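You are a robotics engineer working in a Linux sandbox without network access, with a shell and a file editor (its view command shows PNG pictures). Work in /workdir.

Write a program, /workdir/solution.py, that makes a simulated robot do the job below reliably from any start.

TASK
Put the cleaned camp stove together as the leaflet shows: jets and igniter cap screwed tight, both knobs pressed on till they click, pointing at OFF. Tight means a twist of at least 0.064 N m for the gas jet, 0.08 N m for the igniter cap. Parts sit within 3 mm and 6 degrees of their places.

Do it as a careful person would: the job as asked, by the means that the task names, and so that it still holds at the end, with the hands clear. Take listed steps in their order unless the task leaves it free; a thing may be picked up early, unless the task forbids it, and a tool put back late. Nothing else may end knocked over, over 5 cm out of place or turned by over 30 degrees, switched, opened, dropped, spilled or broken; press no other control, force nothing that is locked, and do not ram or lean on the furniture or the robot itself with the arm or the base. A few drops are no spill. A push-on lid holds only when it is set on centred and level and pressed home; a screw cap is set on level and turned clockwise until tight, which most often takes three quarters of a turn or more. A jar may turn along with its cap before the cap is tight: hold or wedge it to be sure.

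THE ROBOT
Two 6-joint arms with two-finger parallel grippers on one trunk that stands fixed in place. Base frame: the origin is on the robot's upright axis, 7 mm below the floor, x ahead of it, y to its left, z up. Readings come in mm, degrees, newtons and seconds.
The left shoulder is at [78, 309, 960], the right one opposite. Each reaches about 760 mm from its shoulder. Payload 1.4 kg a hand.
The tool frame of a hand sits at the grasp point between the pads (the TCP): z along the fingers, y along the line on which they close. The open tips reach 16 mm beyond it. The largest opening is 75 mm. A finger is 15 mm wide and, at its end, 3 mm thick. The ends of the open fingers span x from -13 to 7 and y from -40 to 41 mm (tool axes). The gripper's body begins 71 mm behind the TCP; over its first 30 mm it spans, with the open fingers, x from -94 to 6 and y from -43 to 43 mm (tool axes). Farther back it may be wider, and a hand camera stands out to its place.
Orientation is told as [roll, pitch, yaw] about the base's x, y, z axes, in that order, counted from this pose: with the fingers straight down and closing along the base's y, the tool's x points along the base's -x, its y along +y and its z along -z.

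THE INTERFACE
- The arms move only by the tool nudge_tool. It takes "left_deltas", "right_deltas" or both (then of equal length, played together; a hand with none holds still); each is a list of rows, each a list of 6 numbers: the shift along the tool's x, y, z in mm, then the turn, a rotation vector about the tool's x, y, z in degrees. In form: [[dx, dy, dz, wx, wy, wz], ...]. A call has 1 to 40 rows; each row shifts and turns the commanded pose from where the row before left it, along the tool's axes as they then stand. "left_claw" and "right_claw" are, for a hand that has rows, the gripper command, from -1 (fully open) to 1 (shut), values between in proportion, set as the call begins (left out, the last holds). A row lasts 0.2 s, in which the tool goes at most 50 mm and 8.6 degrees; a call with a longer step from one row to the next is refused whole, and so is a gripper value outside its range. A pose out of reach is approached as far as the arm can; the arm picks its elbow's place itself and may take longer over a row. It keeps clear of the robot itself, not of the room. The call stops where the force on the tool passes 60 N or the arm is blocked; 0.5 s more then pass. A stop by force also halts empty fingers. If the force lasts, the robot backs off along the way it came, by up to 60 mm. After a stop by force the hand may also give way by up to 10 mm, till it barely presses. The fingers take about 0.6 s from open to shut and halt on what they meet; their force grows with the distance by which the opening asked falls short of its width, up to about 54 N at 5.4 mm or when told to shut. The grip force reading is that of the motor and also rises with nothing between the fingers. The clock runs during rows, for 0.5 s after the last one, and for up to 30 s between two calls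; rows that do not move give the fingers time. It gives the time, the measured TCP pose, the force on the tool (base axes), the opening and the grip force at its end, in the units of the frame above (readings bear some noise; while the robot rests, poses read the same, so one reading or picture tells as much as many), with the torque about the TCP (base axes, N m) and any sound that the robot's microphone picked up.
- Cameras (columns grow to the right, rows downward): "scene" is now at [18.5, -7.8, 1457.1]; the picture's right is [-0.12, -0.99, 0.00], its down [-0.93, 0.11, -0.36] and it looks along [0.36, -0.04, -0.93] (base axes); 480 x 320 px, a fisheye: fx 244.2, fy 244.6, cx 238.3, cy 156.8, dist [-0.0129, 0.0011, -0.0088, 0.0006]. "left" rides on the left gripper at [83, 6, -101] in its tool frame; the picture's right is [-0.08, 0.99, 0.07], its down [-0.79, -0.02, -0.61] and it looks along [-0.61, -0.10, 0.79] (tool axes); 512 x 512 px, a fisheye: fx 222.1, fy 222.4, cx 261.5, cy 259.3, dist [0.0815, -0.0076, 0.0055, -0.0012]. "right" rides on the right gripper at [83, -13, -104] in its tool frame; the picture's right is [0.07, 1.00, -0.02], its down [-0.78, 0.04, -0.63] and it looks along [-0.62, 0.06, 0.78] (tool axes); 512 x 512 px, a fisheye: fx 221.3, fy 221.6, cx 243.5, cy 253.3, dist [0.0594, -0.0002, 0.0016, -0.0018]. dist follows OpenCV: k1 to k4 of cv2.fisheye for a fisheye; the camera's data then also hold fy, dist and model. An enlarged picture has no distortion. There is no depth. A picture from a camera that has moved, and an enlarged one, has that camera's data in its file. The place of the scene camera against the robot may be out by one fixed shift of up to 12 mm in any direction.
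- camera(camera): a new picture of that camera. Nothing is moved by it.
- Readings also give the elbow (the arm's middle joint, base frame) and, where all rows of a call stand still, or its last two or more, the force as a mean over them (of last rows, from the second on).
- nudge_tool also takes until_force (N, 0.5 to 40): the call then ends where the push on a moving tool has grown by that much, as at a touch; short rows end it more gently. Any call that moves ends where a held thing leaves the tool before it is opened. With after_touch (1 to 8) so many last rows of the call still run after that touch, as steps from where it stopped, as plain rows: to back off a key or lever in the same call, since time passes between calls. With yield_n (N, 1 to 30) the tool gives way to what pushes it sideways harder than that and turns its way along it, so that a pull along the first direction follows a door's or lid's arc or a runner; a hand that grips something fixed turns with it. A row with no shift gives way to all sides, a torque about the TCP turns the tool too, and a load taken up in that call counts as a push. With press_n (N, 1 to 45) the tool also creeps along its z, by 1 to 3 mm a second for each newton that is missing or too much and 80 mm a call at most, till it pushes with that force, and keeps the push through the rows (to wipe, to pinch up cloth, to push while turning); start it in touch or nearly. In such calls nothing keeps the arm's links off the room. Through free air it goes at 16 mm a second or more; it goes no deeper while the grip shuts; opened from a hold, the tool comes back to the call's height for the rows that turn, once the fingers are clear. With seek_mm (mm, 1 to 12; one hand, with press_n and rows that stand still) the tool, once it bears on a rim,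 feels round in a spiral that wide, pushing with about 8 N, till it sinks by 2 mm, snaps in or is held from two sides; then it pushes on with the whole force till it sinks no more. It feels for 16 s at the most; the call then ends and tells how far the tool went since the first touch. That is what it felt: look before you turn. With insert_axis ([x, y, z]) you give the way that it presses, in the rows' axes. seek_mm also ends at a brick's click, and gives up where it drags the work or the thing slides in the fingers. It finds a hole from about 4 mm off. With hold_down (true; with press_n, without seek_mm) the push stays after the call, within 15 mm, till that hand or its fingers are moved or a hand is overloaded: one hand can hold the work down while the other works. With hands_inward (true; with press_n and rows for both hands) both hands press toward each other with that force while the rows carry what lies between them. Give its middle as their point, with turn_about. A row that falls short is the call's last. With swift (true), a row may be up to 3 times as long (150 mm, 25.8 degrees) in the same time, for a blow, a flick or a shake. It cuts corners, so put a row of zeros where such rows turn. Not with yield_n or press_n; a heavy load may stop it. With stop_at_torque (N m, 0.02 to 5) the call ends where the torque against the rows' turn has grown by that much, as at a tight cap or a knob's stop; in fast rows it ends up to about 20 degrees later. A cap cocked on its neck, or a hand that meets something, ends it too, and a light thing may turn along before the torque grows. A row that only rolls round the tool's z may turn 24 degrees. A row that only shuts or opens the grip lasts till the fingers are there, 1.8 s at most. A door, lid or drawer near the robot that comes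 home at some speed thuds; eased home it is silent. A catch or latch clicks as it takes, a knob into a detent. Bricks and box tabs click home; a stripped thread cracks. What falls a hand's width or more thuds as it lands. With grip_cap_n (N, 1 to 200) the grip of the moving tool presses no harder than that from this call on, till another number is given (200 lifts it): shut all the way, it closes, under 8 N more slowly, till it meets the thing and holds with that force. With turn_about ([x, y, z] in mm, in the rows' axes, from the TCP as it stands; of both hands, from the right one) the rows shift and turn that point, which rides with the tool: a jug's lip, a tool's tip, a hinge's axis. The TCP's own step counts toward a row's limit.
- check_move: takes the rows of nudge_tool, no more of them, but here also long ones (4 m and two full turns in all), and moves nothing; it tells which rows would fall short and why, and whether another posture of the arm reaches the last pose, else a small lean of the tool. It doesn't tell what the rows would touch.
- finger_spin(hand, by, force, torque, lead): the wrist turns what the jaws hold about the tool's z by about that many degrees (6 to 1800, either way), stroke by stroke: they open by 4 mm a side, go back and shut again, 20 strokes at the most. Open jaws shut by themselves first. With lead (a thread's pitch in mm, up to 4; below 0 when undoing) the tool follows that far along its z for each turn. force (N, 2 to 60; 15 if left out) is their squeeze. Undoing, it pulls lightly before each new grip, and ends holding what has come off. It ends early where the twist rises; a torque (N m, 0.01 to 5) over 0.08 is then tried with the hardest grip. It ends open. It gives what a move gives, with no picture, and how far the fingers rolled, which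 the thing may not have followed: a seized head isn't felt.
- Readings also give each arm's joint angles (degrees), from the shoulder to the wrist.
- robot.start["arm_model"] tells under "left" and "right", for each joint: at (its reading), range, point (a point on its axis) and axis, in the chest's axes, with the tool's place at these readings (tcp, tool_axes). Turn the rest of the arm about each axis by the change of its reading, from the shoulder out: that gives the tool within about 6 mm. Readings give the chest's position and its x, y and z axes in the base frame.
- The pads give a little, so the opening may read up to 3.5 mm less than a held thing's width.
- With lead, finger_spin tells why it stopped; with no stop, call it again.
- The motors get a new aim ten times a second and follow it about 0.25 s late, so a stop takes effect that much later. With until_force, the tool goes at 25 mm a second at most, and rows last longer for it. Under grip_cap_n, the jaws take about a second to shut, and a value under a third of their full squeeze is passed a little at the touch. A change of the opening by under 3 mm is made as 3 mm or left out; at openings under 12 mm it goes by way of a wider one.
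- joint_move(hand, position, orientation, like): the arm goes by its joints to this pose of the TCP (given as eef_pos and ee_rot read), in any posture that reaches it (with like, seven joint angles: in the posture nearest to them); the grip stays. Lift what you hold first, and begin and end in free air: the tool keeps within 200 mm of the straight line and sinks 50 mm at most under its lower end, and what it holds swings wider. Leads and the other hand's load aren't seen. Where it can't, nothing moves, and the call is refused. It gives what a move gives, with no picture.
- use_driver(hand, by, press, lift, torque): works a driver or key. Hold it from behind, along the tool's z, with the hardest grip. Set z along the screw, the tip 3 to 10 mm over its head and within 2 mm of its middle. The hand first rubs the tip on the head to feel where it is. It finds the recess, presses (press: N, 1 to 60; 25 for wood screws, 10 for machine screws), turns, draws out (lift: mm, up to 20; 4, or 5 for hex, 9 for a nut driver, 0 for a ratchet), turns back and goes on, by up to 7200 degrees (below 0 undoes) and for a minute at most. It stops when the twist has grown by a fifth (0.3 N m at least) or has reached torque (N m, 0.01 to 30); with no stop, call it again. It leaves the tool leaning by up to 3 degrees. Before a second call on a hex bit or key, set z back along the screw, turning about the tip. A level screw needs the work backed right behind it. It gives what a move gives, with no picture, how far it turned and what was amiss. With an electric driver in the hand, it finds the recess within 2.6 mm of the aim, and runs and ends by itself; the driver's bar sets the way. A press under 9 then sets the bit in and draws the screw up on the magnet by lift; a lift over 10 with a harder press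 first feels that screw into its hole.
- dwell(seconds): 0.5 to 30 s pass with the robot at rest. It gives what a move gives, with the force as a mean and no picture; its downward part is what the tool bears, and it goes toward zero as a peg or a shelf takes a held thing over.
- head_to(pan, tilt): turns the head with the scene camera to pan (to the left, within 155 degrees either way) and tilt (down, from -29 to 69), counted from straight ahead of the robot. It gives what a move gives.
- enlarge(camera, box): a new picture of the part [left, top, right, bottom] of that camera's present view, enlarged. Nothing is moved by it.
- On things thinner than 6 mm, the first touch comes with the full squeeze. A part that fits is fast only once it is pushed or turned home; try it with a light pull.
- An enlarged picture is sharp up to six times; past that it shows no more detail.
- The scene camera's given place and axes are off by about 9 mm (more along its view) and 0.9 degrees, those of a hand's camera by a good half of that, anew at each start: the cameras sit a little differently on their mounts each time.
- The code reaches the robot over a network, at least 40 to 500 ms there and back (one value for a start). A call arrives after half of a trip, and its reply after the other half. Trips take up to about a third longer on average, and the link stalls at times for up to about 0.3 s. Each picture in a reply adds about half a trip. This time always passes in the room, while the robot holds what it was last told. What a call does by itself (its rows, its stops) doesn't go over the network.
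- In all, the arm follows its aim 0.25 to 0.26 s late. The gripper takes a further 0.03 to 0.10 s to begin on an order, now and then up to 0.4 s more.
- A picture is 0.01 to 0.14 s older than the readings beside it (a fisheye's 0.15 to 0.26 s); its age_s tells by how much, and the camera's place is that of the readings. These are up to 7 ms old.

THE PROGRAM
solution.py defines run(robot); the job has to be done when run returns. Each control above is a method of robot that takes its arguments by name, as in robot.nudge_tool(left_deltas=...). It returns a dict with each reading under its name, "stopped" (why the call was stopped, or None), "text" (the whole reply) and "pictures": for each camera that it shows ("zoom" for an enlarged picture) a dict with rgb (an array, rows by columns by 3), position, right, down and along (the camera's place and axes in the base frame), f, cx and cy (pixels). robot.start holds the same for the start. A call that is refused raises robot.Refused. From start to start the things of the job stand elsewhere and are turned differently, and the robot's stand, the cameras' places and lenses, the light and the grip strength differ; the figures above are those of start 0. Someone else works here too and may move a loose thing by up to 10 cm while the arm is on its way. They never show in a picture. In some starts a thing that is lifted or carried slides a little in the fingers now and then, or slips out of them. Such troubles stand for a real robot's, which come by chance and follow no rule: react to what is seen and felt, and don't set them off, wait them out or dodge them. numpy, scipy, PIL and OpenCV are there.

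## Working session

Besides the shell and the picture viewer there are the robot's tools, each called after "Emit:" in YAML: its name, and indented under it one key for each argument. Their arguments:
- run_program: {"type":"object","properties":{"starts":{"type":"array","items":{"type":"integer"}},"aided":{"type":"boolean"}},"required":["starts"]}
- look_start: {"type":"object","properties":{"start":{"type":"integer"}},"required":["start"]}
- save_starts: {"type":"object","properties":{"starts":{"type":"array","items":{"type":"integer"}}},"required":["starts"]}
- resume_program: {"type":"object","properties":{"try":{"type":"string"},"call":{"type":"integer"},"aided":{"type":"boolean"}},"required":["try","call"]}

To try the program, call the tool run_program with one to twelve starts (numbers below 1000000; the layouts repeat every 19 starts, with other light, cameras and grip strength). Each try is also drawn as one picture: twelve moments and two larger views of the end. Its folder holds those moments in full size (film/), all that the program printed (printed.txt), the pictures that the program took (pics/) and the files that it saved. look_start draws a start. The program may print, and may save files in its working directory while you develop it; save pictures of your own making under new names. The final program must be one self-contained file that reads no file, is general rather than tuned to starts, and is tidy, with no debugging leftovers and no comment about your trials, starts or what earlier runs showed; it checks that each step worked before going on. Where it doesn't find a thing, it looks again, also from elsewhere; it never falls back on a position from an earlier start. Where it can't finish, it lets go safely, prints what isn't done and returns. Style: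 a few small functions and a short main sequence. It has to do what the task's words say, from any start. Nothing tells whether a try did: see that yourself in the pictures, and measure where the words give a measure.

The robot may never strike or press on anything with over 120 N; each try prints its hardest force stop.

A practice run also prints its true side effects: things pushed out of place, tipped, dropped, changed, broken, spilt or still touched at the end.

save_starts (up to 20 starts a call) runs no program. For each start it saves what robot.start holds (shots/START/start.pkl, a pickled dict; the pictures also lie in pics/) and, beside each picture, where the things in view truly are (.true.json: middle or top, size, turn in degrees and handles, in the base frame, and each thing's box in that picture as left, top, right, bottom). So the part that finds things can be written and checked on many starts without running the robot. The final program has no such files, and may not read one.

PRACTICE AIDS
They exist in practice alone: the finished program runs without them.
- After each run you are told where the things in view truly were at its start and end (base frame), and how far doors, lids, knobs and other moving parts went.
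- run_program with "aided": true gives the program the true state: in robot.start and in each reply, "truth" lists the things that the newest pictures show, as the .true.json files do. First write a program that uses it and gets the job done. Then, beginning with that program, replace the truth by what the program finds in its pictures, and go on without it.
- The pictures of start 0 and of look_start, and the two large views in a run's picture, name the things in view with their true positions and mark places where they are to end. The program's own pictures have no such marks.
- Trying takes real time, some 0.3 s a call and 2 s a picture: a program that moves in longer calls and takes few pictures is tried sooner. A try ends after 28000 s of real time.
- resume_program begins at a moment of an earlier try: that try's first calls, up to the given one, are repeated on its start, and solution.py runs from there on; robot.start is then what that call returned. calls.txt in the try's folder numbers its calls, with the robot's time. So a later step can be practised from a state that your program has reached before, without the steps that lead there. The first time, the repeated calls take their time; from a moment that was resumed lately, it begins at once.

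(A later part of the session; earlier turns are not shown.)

```bash
cd /workdir && cat src/a_geometry.py src/b_shapes.py src/d_arm.py
```

```text
"""Put the camp stove together in the order of its leaflet.

The scene camera finds the stove and the parts. Each hand camera then fits
known outlines to its pictures, first to calibrate the soft arm against the
stove, then to guide each part into its place. Lengths are in mm, angles in
degrees, and a pose is a 4 x 4 matrix in the base frame.
"""
from contextlib import suppress
from dataclasses import dataclass
from functools import cached_property, lru_cache
from itertools import accumulate, product

import cv2
import numpy as np
from scipy.optimize import least_squares
from scipy.spatial import ConvexHull, KDTree
from scipy.spatial.transform import Rotation

RANDOM = np.random.default_rng(0)
norm = np.linalg.norm


class Trouble(Exception):
    """A step did not work."""


# ---------------------------------------------------------------- geometry

UP = np.array([0.0, 0.0, 1.0])
FINGERS_DOWN = np.diag([-1.0, 1.0, -1.0, 1.0])


def unit(v):
    return v / np.maximum(norm(v, axis=-1, keepdims=True), 1e-12)


def wrap(angle, period=360):
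    return (angle + period / 2) % period - period / 2


def shift(x=0, y=0, z=0):
    pose = np.eye(4)
    pose[:3, 3] = x, y, z
    return pose


def twist(six):
    """The pose, or poses, for a shift followed by a rotation vector."""
    six = np.array(six, float)
    pose = np.zeros(six.shape[:-1] + (4, 4))
    pose[..., :3, :3] = Rotation.from_rotvec(six[..., 3:], degrees=True).as_matrix()
    pose[..., :3, 3] = six[..., :3]
    pose[..., 3, 3] = 1
    return pose


def untwist(pose):
    return np.r_[pose[:3, 3], Rotation.from_matrix(pose[:3, :3]).as_rotvec(degrees=True)]


def spin(yaw):
    return twist([0, 0, 0, 0, 0, yaw])


def inv(pose):
    return np.linalg.inv(pose)


def apply(pose, points):
    return np.asarray(points) @ pose[:3, :3].T + pose[:3, 3]


def at(pose):
    return pose[..., :3, 3]


def about(point, motion):
    """The motion carried out about a point instead of the origin."""
    return shift(*point) @ motion @ shift(*-point)


def bearing(v):
    return np.degrees(np.arctan2(v[1], v[0]))


def yaw_of(pose):
    return bearing(pose[:, 0])


def tilt_of(pose):
    return np.degrees(np.arccos(np.clip(pose[..., 2, 2], -1, 1)))


def levelled(pose):
    return shift(*at(pose)) @ spin(yaw_of(pose))
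# ------------------------------------------------------------------ shapes

# Weights on log RGB that give more on a thing than beside it. Pale things are told by their edges alone.
BLACK, BRASS, PALE = (-0.7, -0.7, -0.7), (2.0, 2.0, -4.0), None
RED, GREEN = (2.5, -2.5, 0.0), (-4.0, 5.0, -1.0)


class Shape:
    """A rigid thing as a camera sees it: edges to look for, solids that hide them.

    An edge sample is a point, a direction and a radius. With a radius the edge
    is round, and its outline lies that far beside the point.
    """

    def __init__(self, tint, pitch=2.0):
        self.tint, self.pitch = tint, pitch
        self.edges = np.zeros((0, 7))
        self.solids = []

    def _add(self, points, direction, radius=0):
        for side in {radius, -radius}:
            rows = np.c_[points, np.broadcast_to(direction, points.shape), np.full(len(points), side)]
            self.edges = np.r_[self.edges, rows]

    def _spaced(self, length, least):
        count = max(least, int(length / self.pitch))
        return (np.arange(count) + 0.5) / count

    def line(self, a, b, radius=0):
        step = np.subtract(b, a)
        self._add(a + np.outer(self._spaced(norm(step), 2), step), unit(step), radius)

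    def loop(self, corners, radius=0):
        for a, b in zip(corners, np.roll(corners, -1, axis=0)):
            self.line(a, b, radius)
        return self

    def solid(self, corners, section=None):
        planes = np.unique(ConvexHull(corners).equations.round(5), axis=0)
        self.solids.append((planes, section))

    def prism(self, low, high):
        """A convex body between two loops of corners."""
        self.loop(low)
        self.loop(high)
        for a, b in zip(low, high):
            self.line(a, b)
        self.solid(np.r_[low, high])
        return self

    def block(self, low, high, radius=0, yaw=0):
        """A box between two corners, with edges rounded by the radius."""
        (x0, y0, z0), (x1, y1, z1) = np.add(low, radius), np.subtract(high, radius)
        low, high = (apply(spin(yaw), [(x0, y0, z), (x1, y0, z), (x1, y1, z), (x0, y1, z)]) for z in (z0, z1))
        self.loop(low, radius)
        self.loop(high, radius)
        for a, b in zip(low, high):
            self.line(a, b, radius)
        ball = radius * unit(np.array(list(product((-1, 0, 1), repeat=3))))
        self.solid((np.r_[low, high][:, None] + ball).reshape(-1, 3))
        return self

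    def turned(self, profile, x=0, y=0):
        """An upright body of revolution with a section of (radius, height) corners."""
        for r, z in profile:
            if r:
                a = 2 * np.pi * self._spaced(2 * np.pi * r, 10)
                self._add(np.c_[x + r * np.cos(a), y + r * np.sin(a), z + 0 * a], np.c_[-np.sin(a), np.cos(a), 0 * a])
        for (r0, z0), (r1, z1) in zip(profile, profile[1:]):
            if r0 == r1 and z1 > z0:
                self.line((x, y, z0), (x, y, z1), r0)
        (_, z0), (r, z1) = np.min(profile, axis=0), np.max(profile, axis=0)
        section = np.zeros((int(20 * (z1 - z0)) + 2, int(30 * r)), np.uint8)
        cv2.fillPoly(section, [np.int32(np.round(20 * np.subtract(profile, (0, z0))))], 1)
        section = cv2.erode(section, np.ones((5, 5))) > 0
        self.solid(list(product((x - r, x + r), (y - r, y + r), (z0, z1))), (section, (x, y, z0)))
        return self

    def hides(self, points, eye, behind=0.0):
        """Which lines of sight meet a solid, from so far behind their point on."""
        length, way = norm(eye - points, axis=1), unit(eye - points)
        hidden = np.zeros(len(points), bool)
        for planes, section in self.solids:
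            rate = way @ planes[:, :3].T + 1e-9
            cross = -(points @ planes[:, :3].T + planes[:, 3] + 0.1) / rate
            enter = np.maximum(np.where(rate < 0, cross, -np.inf).max(axis=1), -behind)
            leave = np.minimum(np.where(rate > 0, cross, np.inf).min(axis=1), length)
            met = np.flatnonzero(enter < leave)
            if section:
                table, foot = section
                steps = np.linspace(enter[met], leave[met], 24)
                x, y, z = (20 * (points[met] - foot + steps[..., None] * way[met])).T
                met = met[table[z.astype(int), np.hypot(x, y).astype(int)].any(axis=1)]
            hidden[met] = True
        return hidden

    def outline(self, eye):
        """Points and directions of the edges that can be seen from the eye."""
        points, ways, radii = self.edges[:, :3], self.edges[:, 3:6], self.edges[:, 6]
        points = points + radii[:, None] * unit(np.cross(ways, points - eye))
        seen = ~self.hides(points, eye, 2.0 * (radii != 0))
        return points[seen], ways[seen]

    @cached_property
    def skin(self):
        """Points on the surface, to keep clear of."""
        points, ways, radii = self.edges[:, :3], self.edges[:, 3:6], self.edges[:, 6:]
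        return np.unique(np.concatenate([points + radii * np.cross(ways, axis) for axis in np.eye(3)]), axis=0)

    @cached_property
    def bounds(self):
        return self.skin.min(axis=0), self.skin.max(axis=0)

    def overlaps(self, points):
        """Whether the box round the points meets the box round the shape."""
        return (self.bounds[0] < points.max(axis=0)).all() and (points.min(axis=0) < self.bounds[1]).all()

    def distance(self, points):
        """How far the nearest of the points stays outside the solids."""
        return min((points @ planes[:, :3].T + planes[:, 3]).max(axis=1).min() for planes, _ in self.solids)


# The stove's frame lies on its steel plate between the burners: x to the large burner, y to the back.
BURNER_X, PANEL_Y, PEG = 82.0, -106.0, 54.2
TABLE_Z, TRAY_Z, LEAFLET_Z = -50.0, -45.3, 98.0
BURNERS = {  # x, radius of the parts, of the well's bore and of the head's bore, offset of the electrode
    "small": (-BURNER_X, 23.5, 17.5, 12.6, 22.5),
    "large": (BURNER_X, 29.0, 21.5, 16.6, 26.3),
}


def pin(radius, height, chamfer):
    return [(0, 0), (radius, 0), (radius, height - chamfer), (radius - chamfer, height), (0, height)]


def stove_shape():
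    stove = Shape(GREEN, 4.0).block((-165, -134.8, -44.5), (165, 72.2, -0.4), 4.0)
    stove.loop([(-158, -72.9, 0), (158, -72.9, 0), (158, 69.2, 0), (-158, 69.2, 0)])
    stove.pitch = 2.5
    for x, _, well, _, electrode in BURNERS.values():
        stove.turned([(well + 3.85, 0), (well + 3.85, 8.1), (well + 1.5, 8.1), (well, 6.6), (well, 0)], x)
        stove.turned([(0, 0), (5.9, 0), (5.9, 4.2), (2.9, 4.2), (2.9, 10.1), (2, 11), (0, 11)], x)
        stove.turned(pin(2.5, 26, 1.7), x + electrode, electrode)
        stove.turned(pin(3, 11.7, 1), x, PANEL_Y)
        for dx, dy in product((-PEG, PEG), repeat=2):
            stove.turned(pin(4, 9.1, 2.5), x + dx, dy)
    return stove.turned(pin(9, 8.9, 1), 0, PANEL_Y)


def head_shape(radius, well, bore, electrode):
    spigot = well - 0.5
    head = Shape(PALE).turned(
        [(bore, 0), (spigot, 0), (spigot, 8), (radius, 8), (radius, 21), (bore + 1.5, 21), (bore, 19.5)])
    return head.turned([(3.8, 12.5), (9, 12.5), (9, 18), (3.8, 18)], electrode, electrode)


def ring_shape(radius, bore):
    spigot = bore - 0.5
    return Shape(BRASS).turned([(8.2, 0), (spigot, 0), (spigot, 6.3), (radius, 6.3), (radius, 16),
                                (13.2, 16), (13.2, 20.5), (11.7, 22), (8.2, 22)])


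def cap_shape(radius):
    return Shape(BLACK).turned([(0, 0), (radius, 0), (radius, 12), (0, 15.5)])


def support_shape():
    support = Shape(BLACK, 3.0)
    for yaw in range(0, 360, 90):
        support.block((59.3, -65, 0), (65, 65, 8), yaw=yaw)
        support.block((56.5, -2.5, 8), (65, 2.5, 41), yaw=yaw)
        support.block((33.6, -2.5, 40), (65, 2.5, 54), yaw=yaw)
    return support


def tray_walls_shape():
    walls = Shape(PALE, 4.0)
    for yaw, (x, y) in zip(range(0, 360, 90), 2 * [(175, 125), (125, 175)]):
        walls.block((x - 3, -y, 0), (x, y, 14.5), yaw=yaw)
    return walls


ARROW = np.array([(-4, 2, 27), (4, 2, 27), (0, 15, 27)])


def knob_shape():
    knob = Shape(BLACK, 1.5).turned(pin(17, 13, 2)).block((-6, -16, 9), (6, 16, 27), 2.3)
    knob.pitch = 0.7
    knob.loop(ARROW)
    return knob


def finger_sections(opening, side):
    """Three loops of corners across a finger, from its tip to its root, in the tool's frame."""
    for z, thickness in ((16, 2.6), (-12, 7.1), (-66, 28.6)):
        front, back, y = 7 + 0.023 * (16 - z), -6.9 - 0.7 * (16 - z), opening / 2 + 0.25
        yield [(front, side * y, z), (front, side * (y + thickness), z),
               (back, side * (y + thickness), z), (back, side * y, z)]


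@lru_cache(None)
def hand_shape(opening, filled=False):
    """The gripper in the tool's frame; filled, with the room that the fingers sweep as they shut."""
    hand = Shape(BLACK, 1.5)
    fingers = np.array([list(finger_sections(opening, side)) for side in (-1, 1)])
    for pieces in (fingers[:, :2], fingers[:, 1:]):
        if filled:
            hand.solid(pieces.reshape(-1, 3))
        else:
            hand.prism(*pieces[0]).prism(*pieces[1])
    hand.solid(list(product((-94, 14), (-62, 62), (-130, -66))))
    return hand


STOVE = stove_shape()
PANEL = Shape(GREEN, 5.0).block((-164, -134, -1), (164, -73, 0))
LEAFLET = Shape(PALE, 8.0).loop([(0, -219, 0), (0, 219, 0), (124, 219, 280), (124, -219, 280)])
TRAY = Shape(PALE, 6.0).loop([(-175, -125, 14), (175, -125, 14), (175, 125, 14), (-175, 125, 14)])
TRAY_WALLS = tray_walls_shape()


KINDS = {  # in the leaflet's order; see Part for the columns
    "gas jet": (16, 6, 7, 2.4, 0),
    "burner head": (21, 6, 14, -0.5, 360),
    "flame ring": (22, 9, 7, -0.5, 0),
    "burner cap": (15.5, 4, 6, -0.5, 0),
    "pan support": (54, 28, 10, -0.5, 90),
    "igniter cap": (20, 6, 9, 5.4, 0),
    "gas knob": (27, 4, 12, 1.9, 360),
}
TIGHT = {"gas jet": 0.064, "igniter cap": 0.08}  # N m


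class Part:
    def __init__(self, kind, side, shape, radius, home):
        self.kind, self.name, self.shape, self.radius = kind, f"{side} {kind}".strip(), shape, radius
        self.home = home  # its place in the stove's frame
        (self.height,
         grip_height,  # of the fingertips over its underside
         self.entry,  # how far over its home it first meets the stove
         self.rest,  # how far over its home it rests before it is fastened
         self.period,  # the turn after which it looks the same; 0 for a round part
         ) = KINDS[kind]
        by_prong = kind == "pan support"
        self.grip_point = np.array([-49 if by_prong else 0, 0, grip_height])
        self.grip_width = 7 if by_prong else 2 * radius
        self.weight = 3.3 if by_prong else 0
        self.screwed = kind in TIGHT
        self.pose, self.arm, self.done = None, None, False


def list_parts():
    """The parts, in the leaflet's order."""
    parts = [Part("igniter cap", "", Shape(RED, 1.5).turned(pin(12.75, 20, 2)), 12.75, shift(0, PANEL_Y))]
    for side, (x, radius, well, bore, electrode) in BURNERS.items():
        parts += [
            Part("gas jet", side, Shape(BRASS, 1.0).turned(pin(6.85, 16, 2)), 6.85, shift(x, 0, 4.2)),
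            Part("burner head", side, head_shape(radius, well, bore, electrode), radius, shift(x)),
            Part("flame ring", side, ring_shape(radius, bore), radius, shift(x, 0, 14.7)),
            Part("burner cap", side, cap_shape(radius), radius, shift(x, 0, 30.7)),
            Part("pan support", side, support_shape(), 65, shift(x)),
            Part("gas knob", side, knob_shape(), 17, shift(x, PANEL_Y)),
        ]
    return sorted(parts, key=lambda part: list(KINDS).index(part.kind))
# --------------------------------------------------------------------- arm

JOINTS = [0, 1, 3, 4, 5, 6]
STRAIGHT_ELBOW = 14.0
FRICTION_LAG = np.array([0.25, 0.7, 0.15, 0.25, 0.3, 0.25])
STIFFNESS = np.array([80, 80, 80, 10, 10, 10])  # N m per radian
CAMERA_RADIUS = 26
MILD_SQUEEZE, FULL_SQUEEZE = 28, 200
LONGEST_LEAD = 225  # a command farther beyond the tool counts as a blocked arm


class Camera:
    """Takes pictures; a subclass tells where the camera truly is and what blocks its sight."""

    def __init__(self, robot, name):
        self.robot, self.name = robot, name
        self.picture = robot.start["pictures"][name]

    def wide_view(self):
        self.picture = self.robot.camera(camera=self.name)["pictures"][self.name]
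        return self.view(self.picture)

    def close_view(self, point, radius):
        """An enlarged picture of what lies within the radius of a point."""
        wide = View(self.picture, self.eye())
        rows, columns = wide.rgb.shape[:2]
        half = np.clip(wide.focal[0] * radius / norm(point - at(wide.pose)), 36, 150)
        u, v = np.clip(wide.project(point), half, (columns - half, rows - half))
        box = [int(edge) for edge in (u - half, v - half, u + half, v + half)]
        return self.view(self.robot.enlarge(camera=self.name, box=box)["pictures"]["zoom"])


class Head(Camera):
    """The scene camera."""

    def __init__(self, robot):
        super().__init__(robot, "scene")
        self.correction = np.eye(4)

    def eye(self):
        return self.correction @ camera_pose(self.picture)

    def view(self, picture):
        return View(picture, self.correction @ camera_pose(picture))

    def face(self, pan, tilt):
        self.robot.head_to(pan=pan, tilt=tilt)
        return self.wide_view()


class Arm(Camera):
    """An arm with its hand camera. Joint angles are true ones: the readings plus the offsets."""

    def __init__(self, robot, name):
        super().__init__(robot, name)
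        self.reply = robot.start
        model = robot.start["arm_model"][name]
        chest = shift(*robot.start["chest position"])
        self.zero = np.array(model["at"])[JOINTS]
        self.low, self.high = np.array(model["range"])[JOINTS].T
        self.low[2] = STRAIGHT_ELBOW + 12
        self.pivots = apply(chest, model["point"])[JOINTS]
        self.axes = unit(np.array(model["axis"])[JOINTS])
        self.screws = np.zeros((6, 4, 4))
        self.screws[:, :3, :3] = np.cross(np.eye(3), self.axes[:, None])
        self.screws[:, :3, 3] = np.cross(self.pivots, self.axes)
        self.rest = chest @ shift(*model["tcp"])
        self.rest[:3, :3] = Rotation.from_matrix(np.transpose(model["tool_axes"])).as_matrix()
        self.base = np.eye(4)
        self.offsets = self.lead = self.sag = np.zeros(6)
        self.weight, self.heard = 0, ""
        self.read = self.sent = self.zero
        self.told_mount = self.seen_mount = self.mount = inv(self.told_pose()) @ camera_pose(self.picture)

    def reading(self, name):
        return np.array(self.reply[f"{self.name}_{name}"])

    def told_pose(self):
        return tool_pose(np.r_[self.reading("eef_pos"), self.reading("ee_rot")])

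    def chain(self, angles):
        """The tool's pose and its rates of shift and turn with each joint, per radian. Takes stacks too."""
        turns = np.radians(angles - self.zero)[..., None, None]
        links = np.eye(4) + np.sin(turns) * self.screws + (1 - np.cos(turns)) * (self.screws @ self.screws)
        frames = np.stack(list(accumulate(np.moveaxis(links, -3, 0), np.matmul)), axis=-3)
        pose, frames = self.base @ frames[..., -1, :, :] @ self.rest, (self.base @ frames)[..., :3, :]
        axes = np.einsum("...jab,jb->...ja", frames[..., :3], self.axes)
        pivots = np.einsum("...jab,jb->...ja", frames[..., :3], self.pivots) + frames[..., 3]
        return pose, np.concatenate([np.cross(axes, at(pose)[..., None, :] - pivots), axes], -1).swapaxes(-1, -2)

    def forward(self, angles):
        return self.chain(angles)[0]

    def solve(self, goal, angles=(0, 40, 80, 50, 90, 0), margin=2.0):
        """The joint angles that come nearest to a pose, in position first, and their miss. Takes stacks too."""
        low, high = self.low + self.offsets + margin, self.high + self.offsets - margin
        angles = np.zeros(goal.shape[:-2] + (6,)) + angles
        for _ in range(30):
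            pose, rates = self.chain(angles)
            rates[..., 3:, :] *= 60
            turn = Rotation.from_matrix((goal @ inv(pose))[..., :3, :3]).as_rotvec()
            miss = np.concatenate([at(goal) - at(pose), 60 * turn], -1)
            damping = (30 + 60 * norm(miss, axis=-1)[..., None, None]) * np.eye(6)
            for _ in range(3):
                back = rates.swapaxes(-1, -2)
                step = np.degrees(np.linalg.solve(back @ rates + damping, back @ miss[..., None])[..., 0])
                rates = rates * np.where(step > 0, angles < high, angles > low)[..., None, :]
            step *= 20 / np.abs(step).max(axis=-1, keepdims=True, initial=20)
            angles = np.clip(angles + step, low, high)
            if np.abs(step).max() < 0.003:
                break
        return angles, norm(miss, axis=-1)

    def note(self, told):
        self.read = self.solve(self.base @ told, self.reading("joint angles")[JOINTS], margin=-20)[0]

    @property
    def angles(self):
        return self.read + self.offsets

    @property
    def aim(self):
        return self.sent + self.offsets - self.lead - self.sag

    @property
    def pose(self):
        return self.forward(self.angles)

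    @property
    def opening(self):
        return float(self.reading("opening"))

    def eye(self):
        return self.pose @ self.mount

    def view(self, picture):
        self.note(camera_pose(picture) @ inv(self.told_mount))
        return View(picture, self.eye(), [(hand_shape(round(self.opening, 1)), self.pose)])

    def follow(self, path, rest=0, opening=None, squeeze=FULL_SQUEEZE, swift=False):
        """Go through joint angles, one row each, and rest for some rows."""
        rows, options = [], {"swift": swift}
        for angles in path:
            self.lead = np.clip(self.lead + 5 * (angles - self.aim), -FRICTION_LAG, FRICTION_LAG)
            self.sag = self.pushing(angles, self.weight * UP) - angles
            before, self.sent = self.sent, angles - self.offsets + self.lead + self.sag
            rows += self._rows(before, self.sent, 3 if swift else 1)
        rows += [[0.0] * 6] * rest
        if opening is not None:
            options.update({f"{self.name}_claw": float(np.clip(1 - opening / 37.5, -1, 1)), "grip_cap_n": squeeze})
        for first in range(0, len(rows), 40):
            self.reply = self.robot.nudge_tool(**{f"{self.name}_deltas": rows[first:first + 40]}, **options)
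            self.note(self.told_pose())
            self.heard += str(self.reply.get("heard") or "")
            if self.reply["stopped"] or "short" in self.reply["text"]:
                reason = self.reply["stopped"] or "a pose was out of reach"
                self.halt()
                raise Trouble(reason)

    def _rows(self, start, end, speed):
        row = untwist(inv(self.forward(start)) @ self.forward(end))
        if norm(row[:3]) < 49 * speed and norm(row[3:]) < 8.5 * speed:
            return [row.tolist()]
        return self._rows(start, (start + end) / 2, speed) + self._rows((start + end) / 2, end, speed)

    def halt(self):
        """Command the arm to where it is, so that its command is known again."""
        self.sent, self.lead, self.sag = self.read, np.zeros(6), np.zeros(6)
        with suppress(self.robot.Refused):
            self.reply = self.robot.joint_move(hand=self.name, position=self.reading("eef_pos").tolist(),
                                               orientation=self.reading("ee_rot").tolist(),
                                               like=self.reading("joint angles").tolist())
        self.note(self.told_pose())

    def route(self, goals, step=40.0, turn=8.0, angles=None):
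        """Joint angles along straight lines through poses, a step of so many mm or degrees apart."""
        angles = self.aim if angles is None else angles
        path, stops = [], [tool_numbers(pose) for pose in (self.forward(angles), *goals)]
        for start, end in zip(stops, stops[1:]):
            count = int(max(norm((end - start)[:3]) / step, norm((end - start)[3:]) / turn)) + 1
            for numbers in np.linspace(start, end, count + 1)[1:]:
                angles = self.solve(tool_pose(numbers), angles)[0]
                path.append(angles)

    def move(self, *goals, step=40.0, **options):
        self.follow(self.route(goals, step), **options)

    def glide(self, angles, rows, **options):
        self.follow(np.linspace(self.aim, angles, rows + 1)[1:], **options)

    def pushing(self, angles, force):
        """The aim that makes the tool push with a force where it is held up at these angles."""
        return angles + np.degrees(force @ self.chain(angles)[1][..., :3, :] / 1000 / STIFFNESS)

    def pressing(self, angles, force):
        """The aim that presses down with a force, slanting outwards where the arm is too soft to do it straight."""
        point = at(self.forward(angles))
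        outwards = unit((point - self.pivots[0]) * (1, 1, 0))
        for slant in np.arange(0, 0.55, 0.05):
            aim = self.pushing(angles, force * (slant * outwards - UP))
            if norm(at(self.forward(aim)) - point) < LONGEST_LEAD:
                return aim
        raise Trouble(f"the {self.name} arm can press no harder")

    def weigh(self):
        """Learn from the tool's sagging what it bears."""
        aimed, firmer = (at(self.forward(aim))[2] for aim in (self.aim, self.pushing(self.aim, UP)))
        self.weight += (aimed - at(self.pose)[2]) / (firmer - aimed)
        log("weight", self.weight, at(self.forward(self.aim)) - at(self.pose))

    def release(self, opening, rise):
        """Relax, open the fingers and draw them up."""
        self.weight = 0
        self.glide(self.angles, 2)
        self.follow([*[self.aim] * 4, *self.route([shift(0, 0, rise) @ self.pose], step=8)], rest=1, opening=opening)

    def holds(self, part):
        return -3.5 < self.opening - part.grip_width < 0.5

    def clearance(self, pose, opening, points):
        """How near the fingers or the camera would come to any of the points."""
        local = (points - at(pose)) @ pose[:3, :3]
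        beside = np.r_[local[(local[:, 2] < 36) & (np.abs(local[:, :2] + (30, 0)) < 85).all(axis=1)], [(0, 0, 50)]]
        return min(norm(local - at(self.mount), axis=1).min() - CAMERA_RADIUS,
                   hand_shape(round(opening), filled=True).distance(beside))

    def park(self):
        """Lift the hand and take it aside, out of the scene camera's sight of the bench."""
        aside = hand_pose(self.pivots[0] * (0, 1.6, 0) + (270, 0, 960), 0, 0)
        if norm(at(aside) - at(self.pose)) > 40:
            self.move(shift(0, 0, max(0, at(aside)[2] - 40 - at(self.pose)[2])) @ self.pose, aside)

    def heading(self, point):
        return bearing(point - self.pivots[0])

    def span(self, point):
        return norm((point - self.pivots[0])[..., :2], axis=-1)


def tool_pose(numbers):
    """The pose for x, y, z, roll, pitch and yaw as the robot tells them."""
    return twist([*numbers[:3], *Rotation.from_euler("xyz", numbers[3:], True).as_rotvec(True)]) @ FINGERS_DOWN


def tool_numbers(pose):
    return np.r_[at(pose), Rotation.from_matrix((pose @ FINGERS_DOWN)[:3, :3]).as_euler("xyz", True)]


def hand_pose(point, yaw, lean):
    """The tool's pose with the lowest edge of its fingertips at a point, leaning away from its camera."""
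    turn = spin(yaw) @ twist([0, 0, 0, 0, -lean, 0]) @ FINGERS_DOWN
    middle, lowest = apply(turn, (0.3 + lean / 11, 0, 16)), apply(turn, (7, 0, 16))
    return shift(*(point - np.r_[middle[:2], lowest[2]])) @ turn
```

```bash
cd /workdir && cat src/f_handle.py
```

```text
# ---------------------------------------------------------------- planning

LEANS = np.arange(0, 45, 5)


@dataclass
class Transfer:
    cost: float
    arm: Arm
    grasp: np.ndarray  # the tool's pose in the part's frame
    turn: np.ndarray  # about the upright, at the goal, as the part's symmetry allows
    spot: np.ndarray = None  # the goal, if it is not the part's home


def strain(arm, poses, openings, points):
    """How awkward each pose of the tool is, with the opening that it needs and the one that it wants.

    The strain is infinite where the pose is out of reach or the hand meets one of the points.
    """
    angles, miss = arm.solve(poses, margin=3)
    slack = np.minimum(angles - arm.offsets - arm.low, arm.high + arm.offsets - angles)
    costs = np.exp(-slack / (6, 6, 12, 6, 6, 6)) @ (4, 4, 10, 4, 4, 4) + (angles[:, 5] / 70) ** 2
    costs += np.where(miss < 0.5, tilt_of(poses @ FINGERS_DOWN) / 25, np.inf)
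    points = points[norm(points - at(poses[0]), axis=1) < 190]
    for i in np.flatnonzero(miss < 0.5):
        needed, wanted = (arm.clearance(poses[i], opening, points) for opening in openings)
        costs[i] += 12 * np.exp(-needed / 2.5) + 6.5 * np.exp(-max(wanted, 0) / 2.5) if needed > -2 else np.inf
    return costs


def easiest_reach(arms, point, openings, obstacles, yaws=range(0, 360, 10), leans=LEANS):
    """The arm and the pose with which the fingertips get to a point most easily."""
    poses = np.array([hand_pose(point, yaw, lean) for lean in leans for yaw in yaws])
    costs = np.array([strain(arm, poses, openings, obstacles) for arm in arms])
    if costs.min() == np.inf:
        raise Trouble("a place is out of reach")
    arm, pose = np.unravel_index(costs.argmin(), costs.shape)
    return arms[arm], poses[pose]


@lru_cache(None)
def grasps(part):
    """The ways to hold a part: the tool's pose in the part's frame for each lean and yaw."""
    yaws = range(0, 360, 90 if part.period == 90 else 10)
    return np.array([[spin(yaw) @ hand_pose(part.grip_point, 0, lean) for yaw in yaws] for lean in LEANS])


def surroundings(bench, part, pose):
    """The points that the hand has to keep clear of as it holds the part at a pose."""
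    def beside(points):
        return points[norm((points - at(pose))[:, :2], axis=1) > part.radius + 1]

    points = bench.obstacles(but=part)
    if part.kind != "pan support" and norm(at(pose) - at(bench.stove @ part.home)) < 12:
        points = beside(points)
    return np.r_[points, beside(apply(pose, part.shape.skin))] if part.kind == "burner head" else points


def grasp_costs(bench, part, pose, play):
    """The strain of holding the part at a pose, by arm, lean and yaw, with the fingers opening by so much play."""
    points = surroundings(bench, part, pose)
    poses, openings = (pose @ grasps(part)).reshape(-1, 4, 4), (part.grip_width + 4, part.grip_width + play)
    return np.reshape([strain(arm, poses, openings, points) for arm in bench.arms], (2, len(LEANS), -1))


def best_transfer(bench, part, taking, putting, spot=None):
    """The arm and the grasp that are easiest at both ends."""
    costs = taking[..., None] + putting[..., None, :]
    if part.period == 360:
        costs[..., np.eye(costs.shape[-1]) == 0] = np.inf
    arm, lean, take, put = np.unravel_index(costs.argmin(), costs.shape)
    turn = spin(360 * (put - take) / costs.shape[-1])
    return Transfer(costs.min(), bench.arms[arm], grasps(part)[lean, take], turn, spot)


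def free_spot(bench, part, yaw, arms):
    """A roomy place on a tray or the stove, handy for the arms, where the part can stand at this yaw."""
    on_tray = list(product(range(-150, 151, 10), range(-100, 101, 10), [TRAY_Z - TABLE_Z]))
    on_stove = list(product(range(-135, 136, 10), [PANEL_Y], [0]))
    spots = np.concatenate([apply(tray, on_tray) for tray in bench.trays])
    obstacles = bench.obstacles(but=part)
    obstacles = obstacles[obstacles[:, 2] > bench.floor(obstacles) + 1, :2]
    outline = apply(spin(yaw), part.shape.skin[::1 + len(part.shape.skin) // 150])
    if part.kind != "pan support":
        spots, outline = np.r_[spots, apply(bench.stove, on_stove)], np.r_[outline, outline[::4] / 3]
    room = KDTree(obstacles).query((spots[:, None] + outline)[..., :2], distance_upper_bound=20)[0].min(axis=1)
    stretch = np.max([np.abs(arm.span(spots) - 400) for arm in arms], axis=0)
    return shift(*spots[(60 * np.exp(-room / 5) + stretch / 20).argmin()]) @ spin(yaw)


def plan_transfer(bench, part, detour):
    """The part's next transfer: home, or to a stopover for a new grasp or the other hand, if that is worth a detour."""
    taking = grasp_costs(bench, part, part.pose, 14)
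    putting = grasp_costs(bench, part, bench.stove @ part.home, 9)
    if part.screwed:
        putting = np.max([np.roll(putting, steps, axis=2) for steps in range(5)], axis=0)
    choices = [best_transfer(bench, part, taking, putting)]
    if choices[0].cost > putting.min() + 2 + detour:
        for yaw, arms in product(range(0, part.period or 1, 30), ([bench.nearer_arm(at(part.pose))], bench.arms)):
            spot = free_spot(bench, part, yaw, arms)
            there = grasp_costs(bench, part, spot, 14)
            first = best_transfer(bench, part, taking, there, spot)
            first.cost = np.hypot(first.cost, best_transfer(bench, part, there, putting).cost) + detour
            choices.append(first)
    best = min(choices, key=lambda choice: choice.cost)
    log("PLAN", part.name, best.arm.name, round(choices[0].cost, 1), round(best.cost, 1), tool_numbers(part.pose @ best.grasp).round(), "HOME" if best.spot is None else "STOPOVER", tool_numbers((bench.stove @ part.home if best.spot is None else best.spot) @ best.turn @ best.grasp).round())
    if best.cost == np.inf:
        raise Trouble(f"no grasp brings the {part.name} to its place")
    return best


# ---------------------------------------------------------------- handling

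FOUND = 0.45  # the least share of a part's outline that counts as seeing it
CONFIRMED = 0.33  # the same where its place is well known
THREAD = 3 * 360


def travel(bench, arm, goal, load=((0, 0, 16),), **options):
    """Go up, across and down to a pose, with the load's points over everything and clear of the leaflet."""
    def aloft(pose, margin):
        points = apply(pose, load)
        back = min(0, bench.headroom(points) - margin) * bench.leaflet[:3, 0]
        return back, max(0, bench.obstacles()[:, 2].max() + 30 + 4 * arm.weight - points[:, 2].min()) * UP

    back, rise = aloft(arm.pose, 50)
    up, over = shift(*back + rise) @ arm.pose, shift(*np.add(*aloft(goal, 28))) @ goal
    descent = [shift(*share * (at(over) - at(goal))) @ goal for share in (1, 1, 0.4, 0.2, 0.07, 0, 0)]
    for stage in ([shift(*back + rise / 2) @ arm.pose, up], descent):
        arm.move(*stage, **options)
        log("stage", at(stage[-1]) - at(arm.forward(arm.aim)), at(arm.forward(arm.aim)) - at(arm.pose))
        if norm(at(arm.forward(arm.aim)) - at(arm.pose)) > 30:
            raise Trouble(f"the {arm.name} hand is held up on its way")


def trace_part(view, part, pose, doubt):
    """The part's pose in a view, expected within so many mm of a pose and looked for farther off if need be."""
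    middle, blurs = apply(pose, (0, 0, part.height / 2)), np.array([5, 3, 2, 1, 0.5, 0.25])
    near, score = hunt([view], part.shape, pose, (doubt, doubt, doubt, 1, 1, 4), blurs[blurs <= doubt], middle, 5)
    if score < 0.6:
        far, far_score = hunt([view], part.shape, pose, (9, 9, 7, 5, 5, 6), blurs, middle, 16)
        if far_score > max(score, FOUND) + 0.08:
            return far
    if score < (FOUND if doubt > 3 else CONFIRMED):
        raise Trouble(f"the {part.name} is not where it was expected")
    return near


def sight(bench, part, pose, doubt=3):
    """Set the part's pose by the hand camera."""
    view = part.arm.close_view(apply(pose, (0, 0, part.height / 2)), 1.6 * part.radius + 12 + 2 * doubt)
    view.blockers += bench.things(but=part)
    part.pose = trace_part(view, part, pose, doubt)


def trace_stove(bench, views, pivot):
    """Set the stove's pose by views of a hand camera."""
    def attempt(spread, tries):
        for view in views:
            view.blockers[1:] = bench.placed()
        blurs = [blur for blur in (12, 8, 4, 2, 1, 0.5, 0.25) if blur <= spread[0]]
        return hunt(views, STOVE, levelled(bench.stove), spread, blurs, pivot, tries)

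    expected, near, far = bench.stove, (4, 4, 4, 0.4, 0.4, 0.8), (12, 12, 8, 1, 1, 4)
    stove, score = attempt(near, 1)
    if score < 0.6 or norm(at(stove) - at(expected)) > 5:
        bench.stove, _ = max((stove, score), attempt(far, 10), key=lambda item: item[1])
        stove, score = attempt(near, 3)
    if score < 0.5:
        bench.stove = expected
        raise Trouble("the stove is not where it was expected")
    bench.stove = stove


def inspect(bench, part, at_home=False):
    """Set the poses of the stove and of a part over it from the same pictures."""
    if at_home:
        part.pose = bench.stove @ part.home
    middle = apply(part.pose, (0, 0, part.height / 4))
    views = [part.arm.wide_view(), part.arm.close_view(middle, 1.3 * part.radius + 24)]
    trace_stove(bench, views, middle)
    views[1].blockers[1:] = bench.things(but=part)
    part.pose = trace_part(views[1], part, bench.stove @ part.home if at_home else part.pose, 3)


def misplacement(bench, part):
    """How far the part is from its home: aside, above, and in degrees of tilt or turn."""
    pose = inv(bench.stove @ part.home) @ part.pose
    turn = wrap(yaw_of(pose), part.period) if part.period else 0
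    return norm(at(pose)[:2]), at(pose)[2], np.hypot(turn, tilt_of(pose))


def grip(bench, part, arm, grasp):
    """Bring the fingers round the part and shut them."""
    part.arm, above = arm, part.height - part.grip_point[2]
    bench.clear(but=arm)
    travel(bench, arm, shift(0, 0, above + 20) @ part.pose @ grasp, opening=75)
    sight(bench, part, part.pose, doubt=7)
    aim, miss, obstacles = levelled(part.pose) @ grasp, np.zeros(3), surroundings(bench, part, part.pose)
    opening = max(part.grip_width + np.arange(6, 15, 2),
                  key=lambda width: min((width - part.grip_width) / 2, arm.clearance(aim, width, obstacles) + 2))
    arm.move(shift(0, 0, above + 5) @ aim, step=8, opening=opening, rest=1)
    for _ in range(6):
        arm.move(shift(0, 0, 5 + 1.6 * max(0, -miss[2])) @ aim, aim, step=5, rest=1)
        sight(bench, part, levelled(part.pose))
        miss = at(levelled(part.pose) @ grasp) - at(arm.pose)
        log("seen", part.name, error(part, part.pose), "to go", miss)
        if norm(miss) < 2.6:
            break
        aim = shift(*0.6 * miss) @ aim
    if norm(miss) > 5:
        raise Trouble(f"the fingers do not get round the {part.name}")
    arm.follow([], rest=4, opening=0)
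    if not arm.holds(part):
        raise Trouble(f"the fingers have not shut on the {part.name} alone")


def lift(bench, part):
    """Pull lightly on the gripped part. Tells whether it comes up, or else is fast on the stove already."""
    arm, start = part.arm, part.arm.pose
    arm.weight = part.weight
    arm.move(shift(0, 0, 30) @ start, step=10, rest=2)
    if not arm.holds(part):
        raise Trouble(f"the {part.name} is not in the hand")
    if part.weight:
        arm.weigh()
    sight(bench, part, arm.pose @ inv(start) @ part.pose)
    log("held", arm.opening, error(part, part.pose), "rose", at(arm.pose) - at(start))
    return part.rest < 0 or misplacement(bench, part)[0] > 15 or norm(at(arm.pose) - at(start)) > 12


def carry(bench, part, goal):
    """Take the held part to a pose."""
    held = inv(part.arm.pose) @ part.pose
    try:
        travel(bench, part.arm, goal @ inv(held), apply(held, part.shape.skin), step=30)
    finally:
        part.pose = part.arm.pose @ held


def lower(part, goal, height):
    """Bring the held part down on a pose from so high above it, and press it on lightly."""
    arm = part.arm
    held, lag = inv(arm.pose) @ part.pose, 0.9 * np.clip(arm.aim - arm.angles, -3, 3)
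    path = arm.route([shift(0, 0, height) @ goal @ inv(held), goal @ inv(held)], step=4, angles=arm.angles) + lag
    arm.follow([*path, *np.linspace(path[-1], arm.pushing(path[-1], -3 * UP), 4)[1:]], rest=1)
    part.pose = arm.pose @ held


def let_go(part):
    part.arm.release(part.grip_width + 9, part.height - part.grip_point[2] + 14)


def set_down(bench, part, spot):
    carry(bench, part, shift(0, 0, 12) @ spot)
    lower(part, spot, 6)
    part.pose = levelled(part.pose)
    part.pose[2, 3] = spot[2, 3]
    let_go(part)


def seat(bench, part, turn):
    """Set the held part on its home, lifting and correcting until it has dropped in."""
    arm, target, bias = part.arm, shift(0, 0, part.rest) @ part.home @ turn, np.zeros(3)
    clear = part.entry - part.rest + 4
    carry(bench, part, bench.stove @ shift(0, 0, clear + 9) @ target)
    for attempt in range(10):
        inspect(bench, part)
        log("hover", rel(bench, part, turn))
        lower(part, shift(*bias) @ bench.stove @ target, clear)
        inspect(bench, part)
        log("lowered", rel(bench, part, turn), ft(arm))
        aside, above, askew = misplacement(bench, part)
        play = min(1.5 + 0.15 * attempt, 2.2) if part.kind == "burner cap" else 2.6
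        if aside < play and above < max(part.rest + 1.7, 3) and askew < 3:
            return
        bias += (at(bench.stove @ target) - at(part.pose)) * (0.4, 0.4, 0)
        held = inv(arm.pose) @ part.pose
        arm.move(shift(0, 0, 6) @ arm.pose, *(shift(*bias) @ bench.stove @ shift(0, 0, clear + extra) @ target @ inv(held)
                                              for extra in (14, 6)), step=10, rest=1)
        part.pose = arm.pose @ held
    raise Trouble(f"the {part.name} does not drop into its place")


def widest_stroke(bench, part):
    """Joint angles along the longest clockwise swing of the hand about the part."""
    home = bench.stove @ part.home
    free = grasp_costs(bench, part, home, 8)[bench.arms.index(part.arm)] < 10
    runs = [(np.roll(row[::-1], first + 1).argmin(), -lean, first)
            for lean, row in enumerate(free) for first in range(len(row))]
    length, lean, first = max(runs)
    if length < 4:
        raise Trouble(f"there is no room to turn the {part.name}")
    spare = max(0, length - 19) // 2
    return part.arm.solve(home @ grasps(part)[-lean, first - np.arange(spare, length - spare)])[0]


def swing_back(part, stroke):
    """Open the fingers and swing them round the part to the start of the stroke."""
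    arm = part.arm
    here = np.abs(stroke[:, 5] - arm.angles[5]).argmin()
    onto = arm.route([arm.forward(stroke[here])], angles=arm.angles)
    arm.follow([arm.angles] * 2 + [*onto, *stroke[:here:2][::-1]], opening=part.grip_width + 8, swift=True)


def resistance(part, stroke):
    """The mean twist against the hand, about the part's axis, as it goes along a stroke."""
    arm, twists = part.arm, []
    for index in np.linspace(1, len(stroke) - 1, 8).round():
        arm.follow([stroke[int(index)]], rest=2)
        lever = (at(arm.pose) - at(part.pose)) / 1000
        twists.append((arm.reading("moment") + np.cross(lever, arm.reading("force")))[2])
    log("twist", np.array(twists), np.mean(twists).round(3), ft(arm))
    return np.mean(twists)


def screw(bench, part):
    """Turn the held part clockwise in strokes until it is down and tight. The squeeze limits the twist."""
    arm = part.arm
    start = arm.route([about(at(part.pose), spin(-yaw)) @ arm.pose for yaw in range(5, 41, 5)], angles=arm.angles)
    with suppress(Trouble):
        arm.follow(arm.pushing(start, -3 * UP))
    stroke = widest_stroke(bench, part)
    swing = 10 * (len(stroke) - 1)
    log("stroke", len(stroke), tool_numbers(arm.forward(stroke[0])), tool_numbers(arm.forward(stroke[-1])))
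    for _ in range(30, THREAD, swing):
        with suppress(Trouble):
            swing_back(part, stroke)
            arm.follow([arm.aim] * 3 + [*stroke[1:]], opening=0, squeeze=MILD_SQUEEZE, swift=True)
    swing_back(part, stroke)
    friction = resistance(part, stroke)
    for squeeze, reserve in [(MILD_SQUEEZE, 2)] + [(FULL_SQUEEZE, 1)] * (THREAD // swing):
        with suppress(Trouble):
            swing_back(part, stroke)
            arm.follow([], rest=3, opening=0, squeeze=squeeze)
            if resistance(part, stroke) - friction > reserve * TIGHT[part.kind]:
                inspect(bench, part, at_home=True)
                log("tight", squeeze, rel(bench, part))
                if misplacement(bench, part)[1] < 1:
                    return
    raise Trouble(f"the {part.name} does not get tight")


def touch(arm, pose):
    """Set the fingertips down on what lies at a pose, correcting the aim until they land there."""
    aim = shift(0, 0, -2) @ pose
    for _ in range(8):
        arm.move(shift(0, 0, 10) @ aim, aim, step=4, rest=1)
        miss = at(pose) - at(arm.pose)
        log("on top", miss)
        if norm(miss[:2]) < 1.6 and miss[2] > -3:
            break
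        aim = shift(*0.6 * miss) @ aim
    if norm(miss[:2]) > 3:
        raise Trouble(f"the {arm.name} fingertips do not land where they should")


def press_on(bench, part):
    """Press the knob down with the shut fingertips until it is heard to click."""
    arm, top = easiest_reach([part.arm], apply(part.pose, part.height * UP), (0, 0), bench.obstacles(but=part))
    arm.move(shift(0, 0, 18) @ top, shift(0, 0, 10) @ top, step=7, opening=0, rest=3)
    try:
        touch(arm, top)
        resting, arm.heard = arm.aim, ""
        for force in range(12, 61, 6):
            arm.glide(arm.pressing(resting, force), 3, rest=1)
            log("press", force, at(arm.pose) - at(top), arm.reading("force"))
            if "snap" in arm.heard or "click" in arm.heard:
                log("snap at", force, ft(arm))
                return
        raise Trouble(f"the {part.name} does not click")
    finally:
        arm.glide(arm.solve(top, arm.angles)[0], 7)
        arm.move(shift(0, 0, 16) @ top, step=8, rest=1, opening=45)
```

```bash
cd /workdir && cat src/g_job.py
```

```text
# ----------------------------------------------------------------- the job

REACH = 620  # the farthest from a shoulder's upright axis that a hand can work


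def shove(arms, way, lift):
    """Move the tools along a level way against friction, with so large a share of the force upwards too."""
    starts, force, gone, heading = [arm.pose for arm in arms], 4, 0, unit(way)
    for _ in range(40):
        ahead = gone + 15
        for arm, start in zip(arms, starts):
            angles = arm.solve(shift(*ahead * heading) @ start, arm.angles)[0]
            arm.glide(arm.pushing(angles, force / len(arms) * (heading + lift * UP)), 4, rest=1)
        moves = np.array([at(arm.pose) - at(start) for arm, start in zip(arms, starts)])
        log("shove", round(force, 1), moves.ravel(), *map(ft, arms))
        gone = moves.mean(axis=0) @ heading
        force += 0.15 * (ahead - gone)
        if gone > norm(way) or np.abs(moves[:, 2]).max() > 12 or force > 40:
            break
    for arm in arms:
        arm.glide(arm.angles, 6)


def pull_stove(bench, way):
    """Draw the stove along by the well of its nearer burner."""
    x, _, bore, _, _ = min(BURNERS.values(), key=lambda burner: apply(bench.stove, (burner[0], 0, 0))[0])
    well, opening = apply(bench.stove, (x, 0, 0)), 2 * bore + 22
    points = bench.obstacles()
    arm, pose = easiest_reach(bench.arms, well, (opening - 8, opening), points[norm(points - well, axis=1) > bore + 7])
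    grasp = inv(bench.stove) @ pose
    log("PULL", arm.name, tool_numbers(pose), way)
    travel(bench, arm, shift(0, 0, 35) @ pose, opening=opening)
    trace_stove(bench, [arm.wide_view()], well)
    arm.move(shift(0, 0, 28) @ bench.stove @ grasp, bench.stove @ grasp, step=5)
    arm.glide(arm.pushing(arm.aim, -6 * UP), 3)
    arm.follow([], rest=3, opening=0)
    shove([arm], way, lift=0.55)
    arm.release(opening, 35)


def push_stove(bench, way):
    """Push the stove along with the fingertips of both hands against its near end."""
    near = -185 * np.sign(way @ bench.stove[:3, 0])
    points = sorted(apply(bench.stove, [(near, -106, -33), (near, 44, -33)]), key=lambda point: -point[1])
    for arm, point in zip(bench.arms, points):
        _, pose = easiest_reach([arm], point, (10, 10), bench.obstacles(), arm.heading(point) * np.arange(0.6, 1.1, 0.1), [35, 40])
        log("PUSH", arm.name, tool_numbers(pose), way)
        travel(bench, arm, pose, opening=10)
        arm.move(shift(*14 * unit(way)) @ pose, step=5)
    try:
        shove(bench.arms, way, lift=0)
    finally:
        for arm in bench.arms:
            arm.move(shift(*-25 * unit(way)) @ arm.pose, step=10)


def bring_within_reach(bench):
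    """Draw the stove towards the robot, just so far that a hand can work at each of its places."""
    def workable(stove):
        homes = np.array([at(stove @ part.home) for part in bench.parts if part.screwed])
        supports = np.concatenate([apply(stove @ part.home, part.shape.skin) for part in bench.parts])
        return np.min([arm.span(homes) for arm in bench.arms], axis=0).max() < REACH and bench.headroom(supports) > 20

    for _ in range(4):
        for arm in bench.arms:
            calibrate(arm, bench.stove)
        pull = next((pull for pull in range(0, 160, 4) if workable(shift(-pull) @ bench.stove)), 0)
        if pull <= 8:
            return
        pull_stove(bench, np.array([-pull - 6.0, 0, 0]))
        survey(bench)
    raise Trouble("the stove does not come within reach")


def return_stove(bench, place):
    """Push the stove back to where it stood."""
    for _ in range(3):
        survey(bench)
        way = (place - at(bench.stove)) * (1, 1, 0)
        if norm(way) < 30:
            return
        push_stove(bench, way)
    raise Trouble("the stove is not back in its place")


def fetch(bench, part):
    """Bring a part to its home, by way of stopovers if need be, and keep hold of it. Tells whether it was loose."""
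    for detour in (2, 20, np.inf):
        transfer = plan_transfer(bench, part, detour)
        grip(bench, part, transfer.arm, transfer.grasp)
        if not lift(bench, part):
            return False
        if transfer.spot is None:
            seat(bench, part, transfer.turn)
            return True
        set_down(bench, part, transfer.spot @ transfer.turn)


def install(bench, part):
    """Put a part on, fasten it and check how it sits."""
    loose = fetch(bench, part)
    if part.screwed:
        screw(bench, part)
    let_go(part)
    inspect(bench, part, at_home=True)
    if part.kind == "gas knob" and loose and misplacement(bench, part)[2] < 4:
        press_on(bench, part)
        inspect(bench, part, at_home=True)
    aside, above, askew = misplacement(bench, part)
    log("LEFT", part.name, rel(bench, part))
    if np.hypot(aside, max(above, 0)) > 2.6 or askew >= 4:
        raise Trouble(f"the {part.name} sits badly")


def put_back(bench, part):
    """Empty the hand safely."""
    if part.arm.holds(part) and part.arm.reading("finger_force") > 15:
        with suppress(Trouble):
            set_down(bench, part, free_spot(bench, part, yaw_of(part.pose), [part.arm]))
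    with suppress(Trouble):
        let_go(part)


def assemble(bench):
    for part in sorted(bench.parts, key=lambda part: (list(KINDS).index(part.kind), -at(bench.stove @ part.home)[0])):
        if part.done: continue
        for tries_left in reversed(range(5)):
            save(bench)
            try:
                install(bench, part)
                part.done = True
                break
            except Trouble as trouble:
                log("TROUBLE", trouble)
                if part.arm:
                    put_back(bench, part)
                if not tries_left:
                    raise
                survey(bench)


def run(robot):
    bench = Bench(robot)
    try:
        for arm in bench.arms:
            arm.halt()
        survey(bench)
        place = at(bench.stove)
        bring_within_reach(bench)
        sort_twins(bench)
        assemble(bench)
        return_stove(bench, place)
    except (Trouble, robot.Refused) as trouble:
        undone = ", ".join(part.name for part in bench.parts if not part.done)
        print(f"Stopped because {trouble}. Not put on: {undone or 'nothing'}.")
        with suppress(Trouble, robot.Refused):
            bench.clear()
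```

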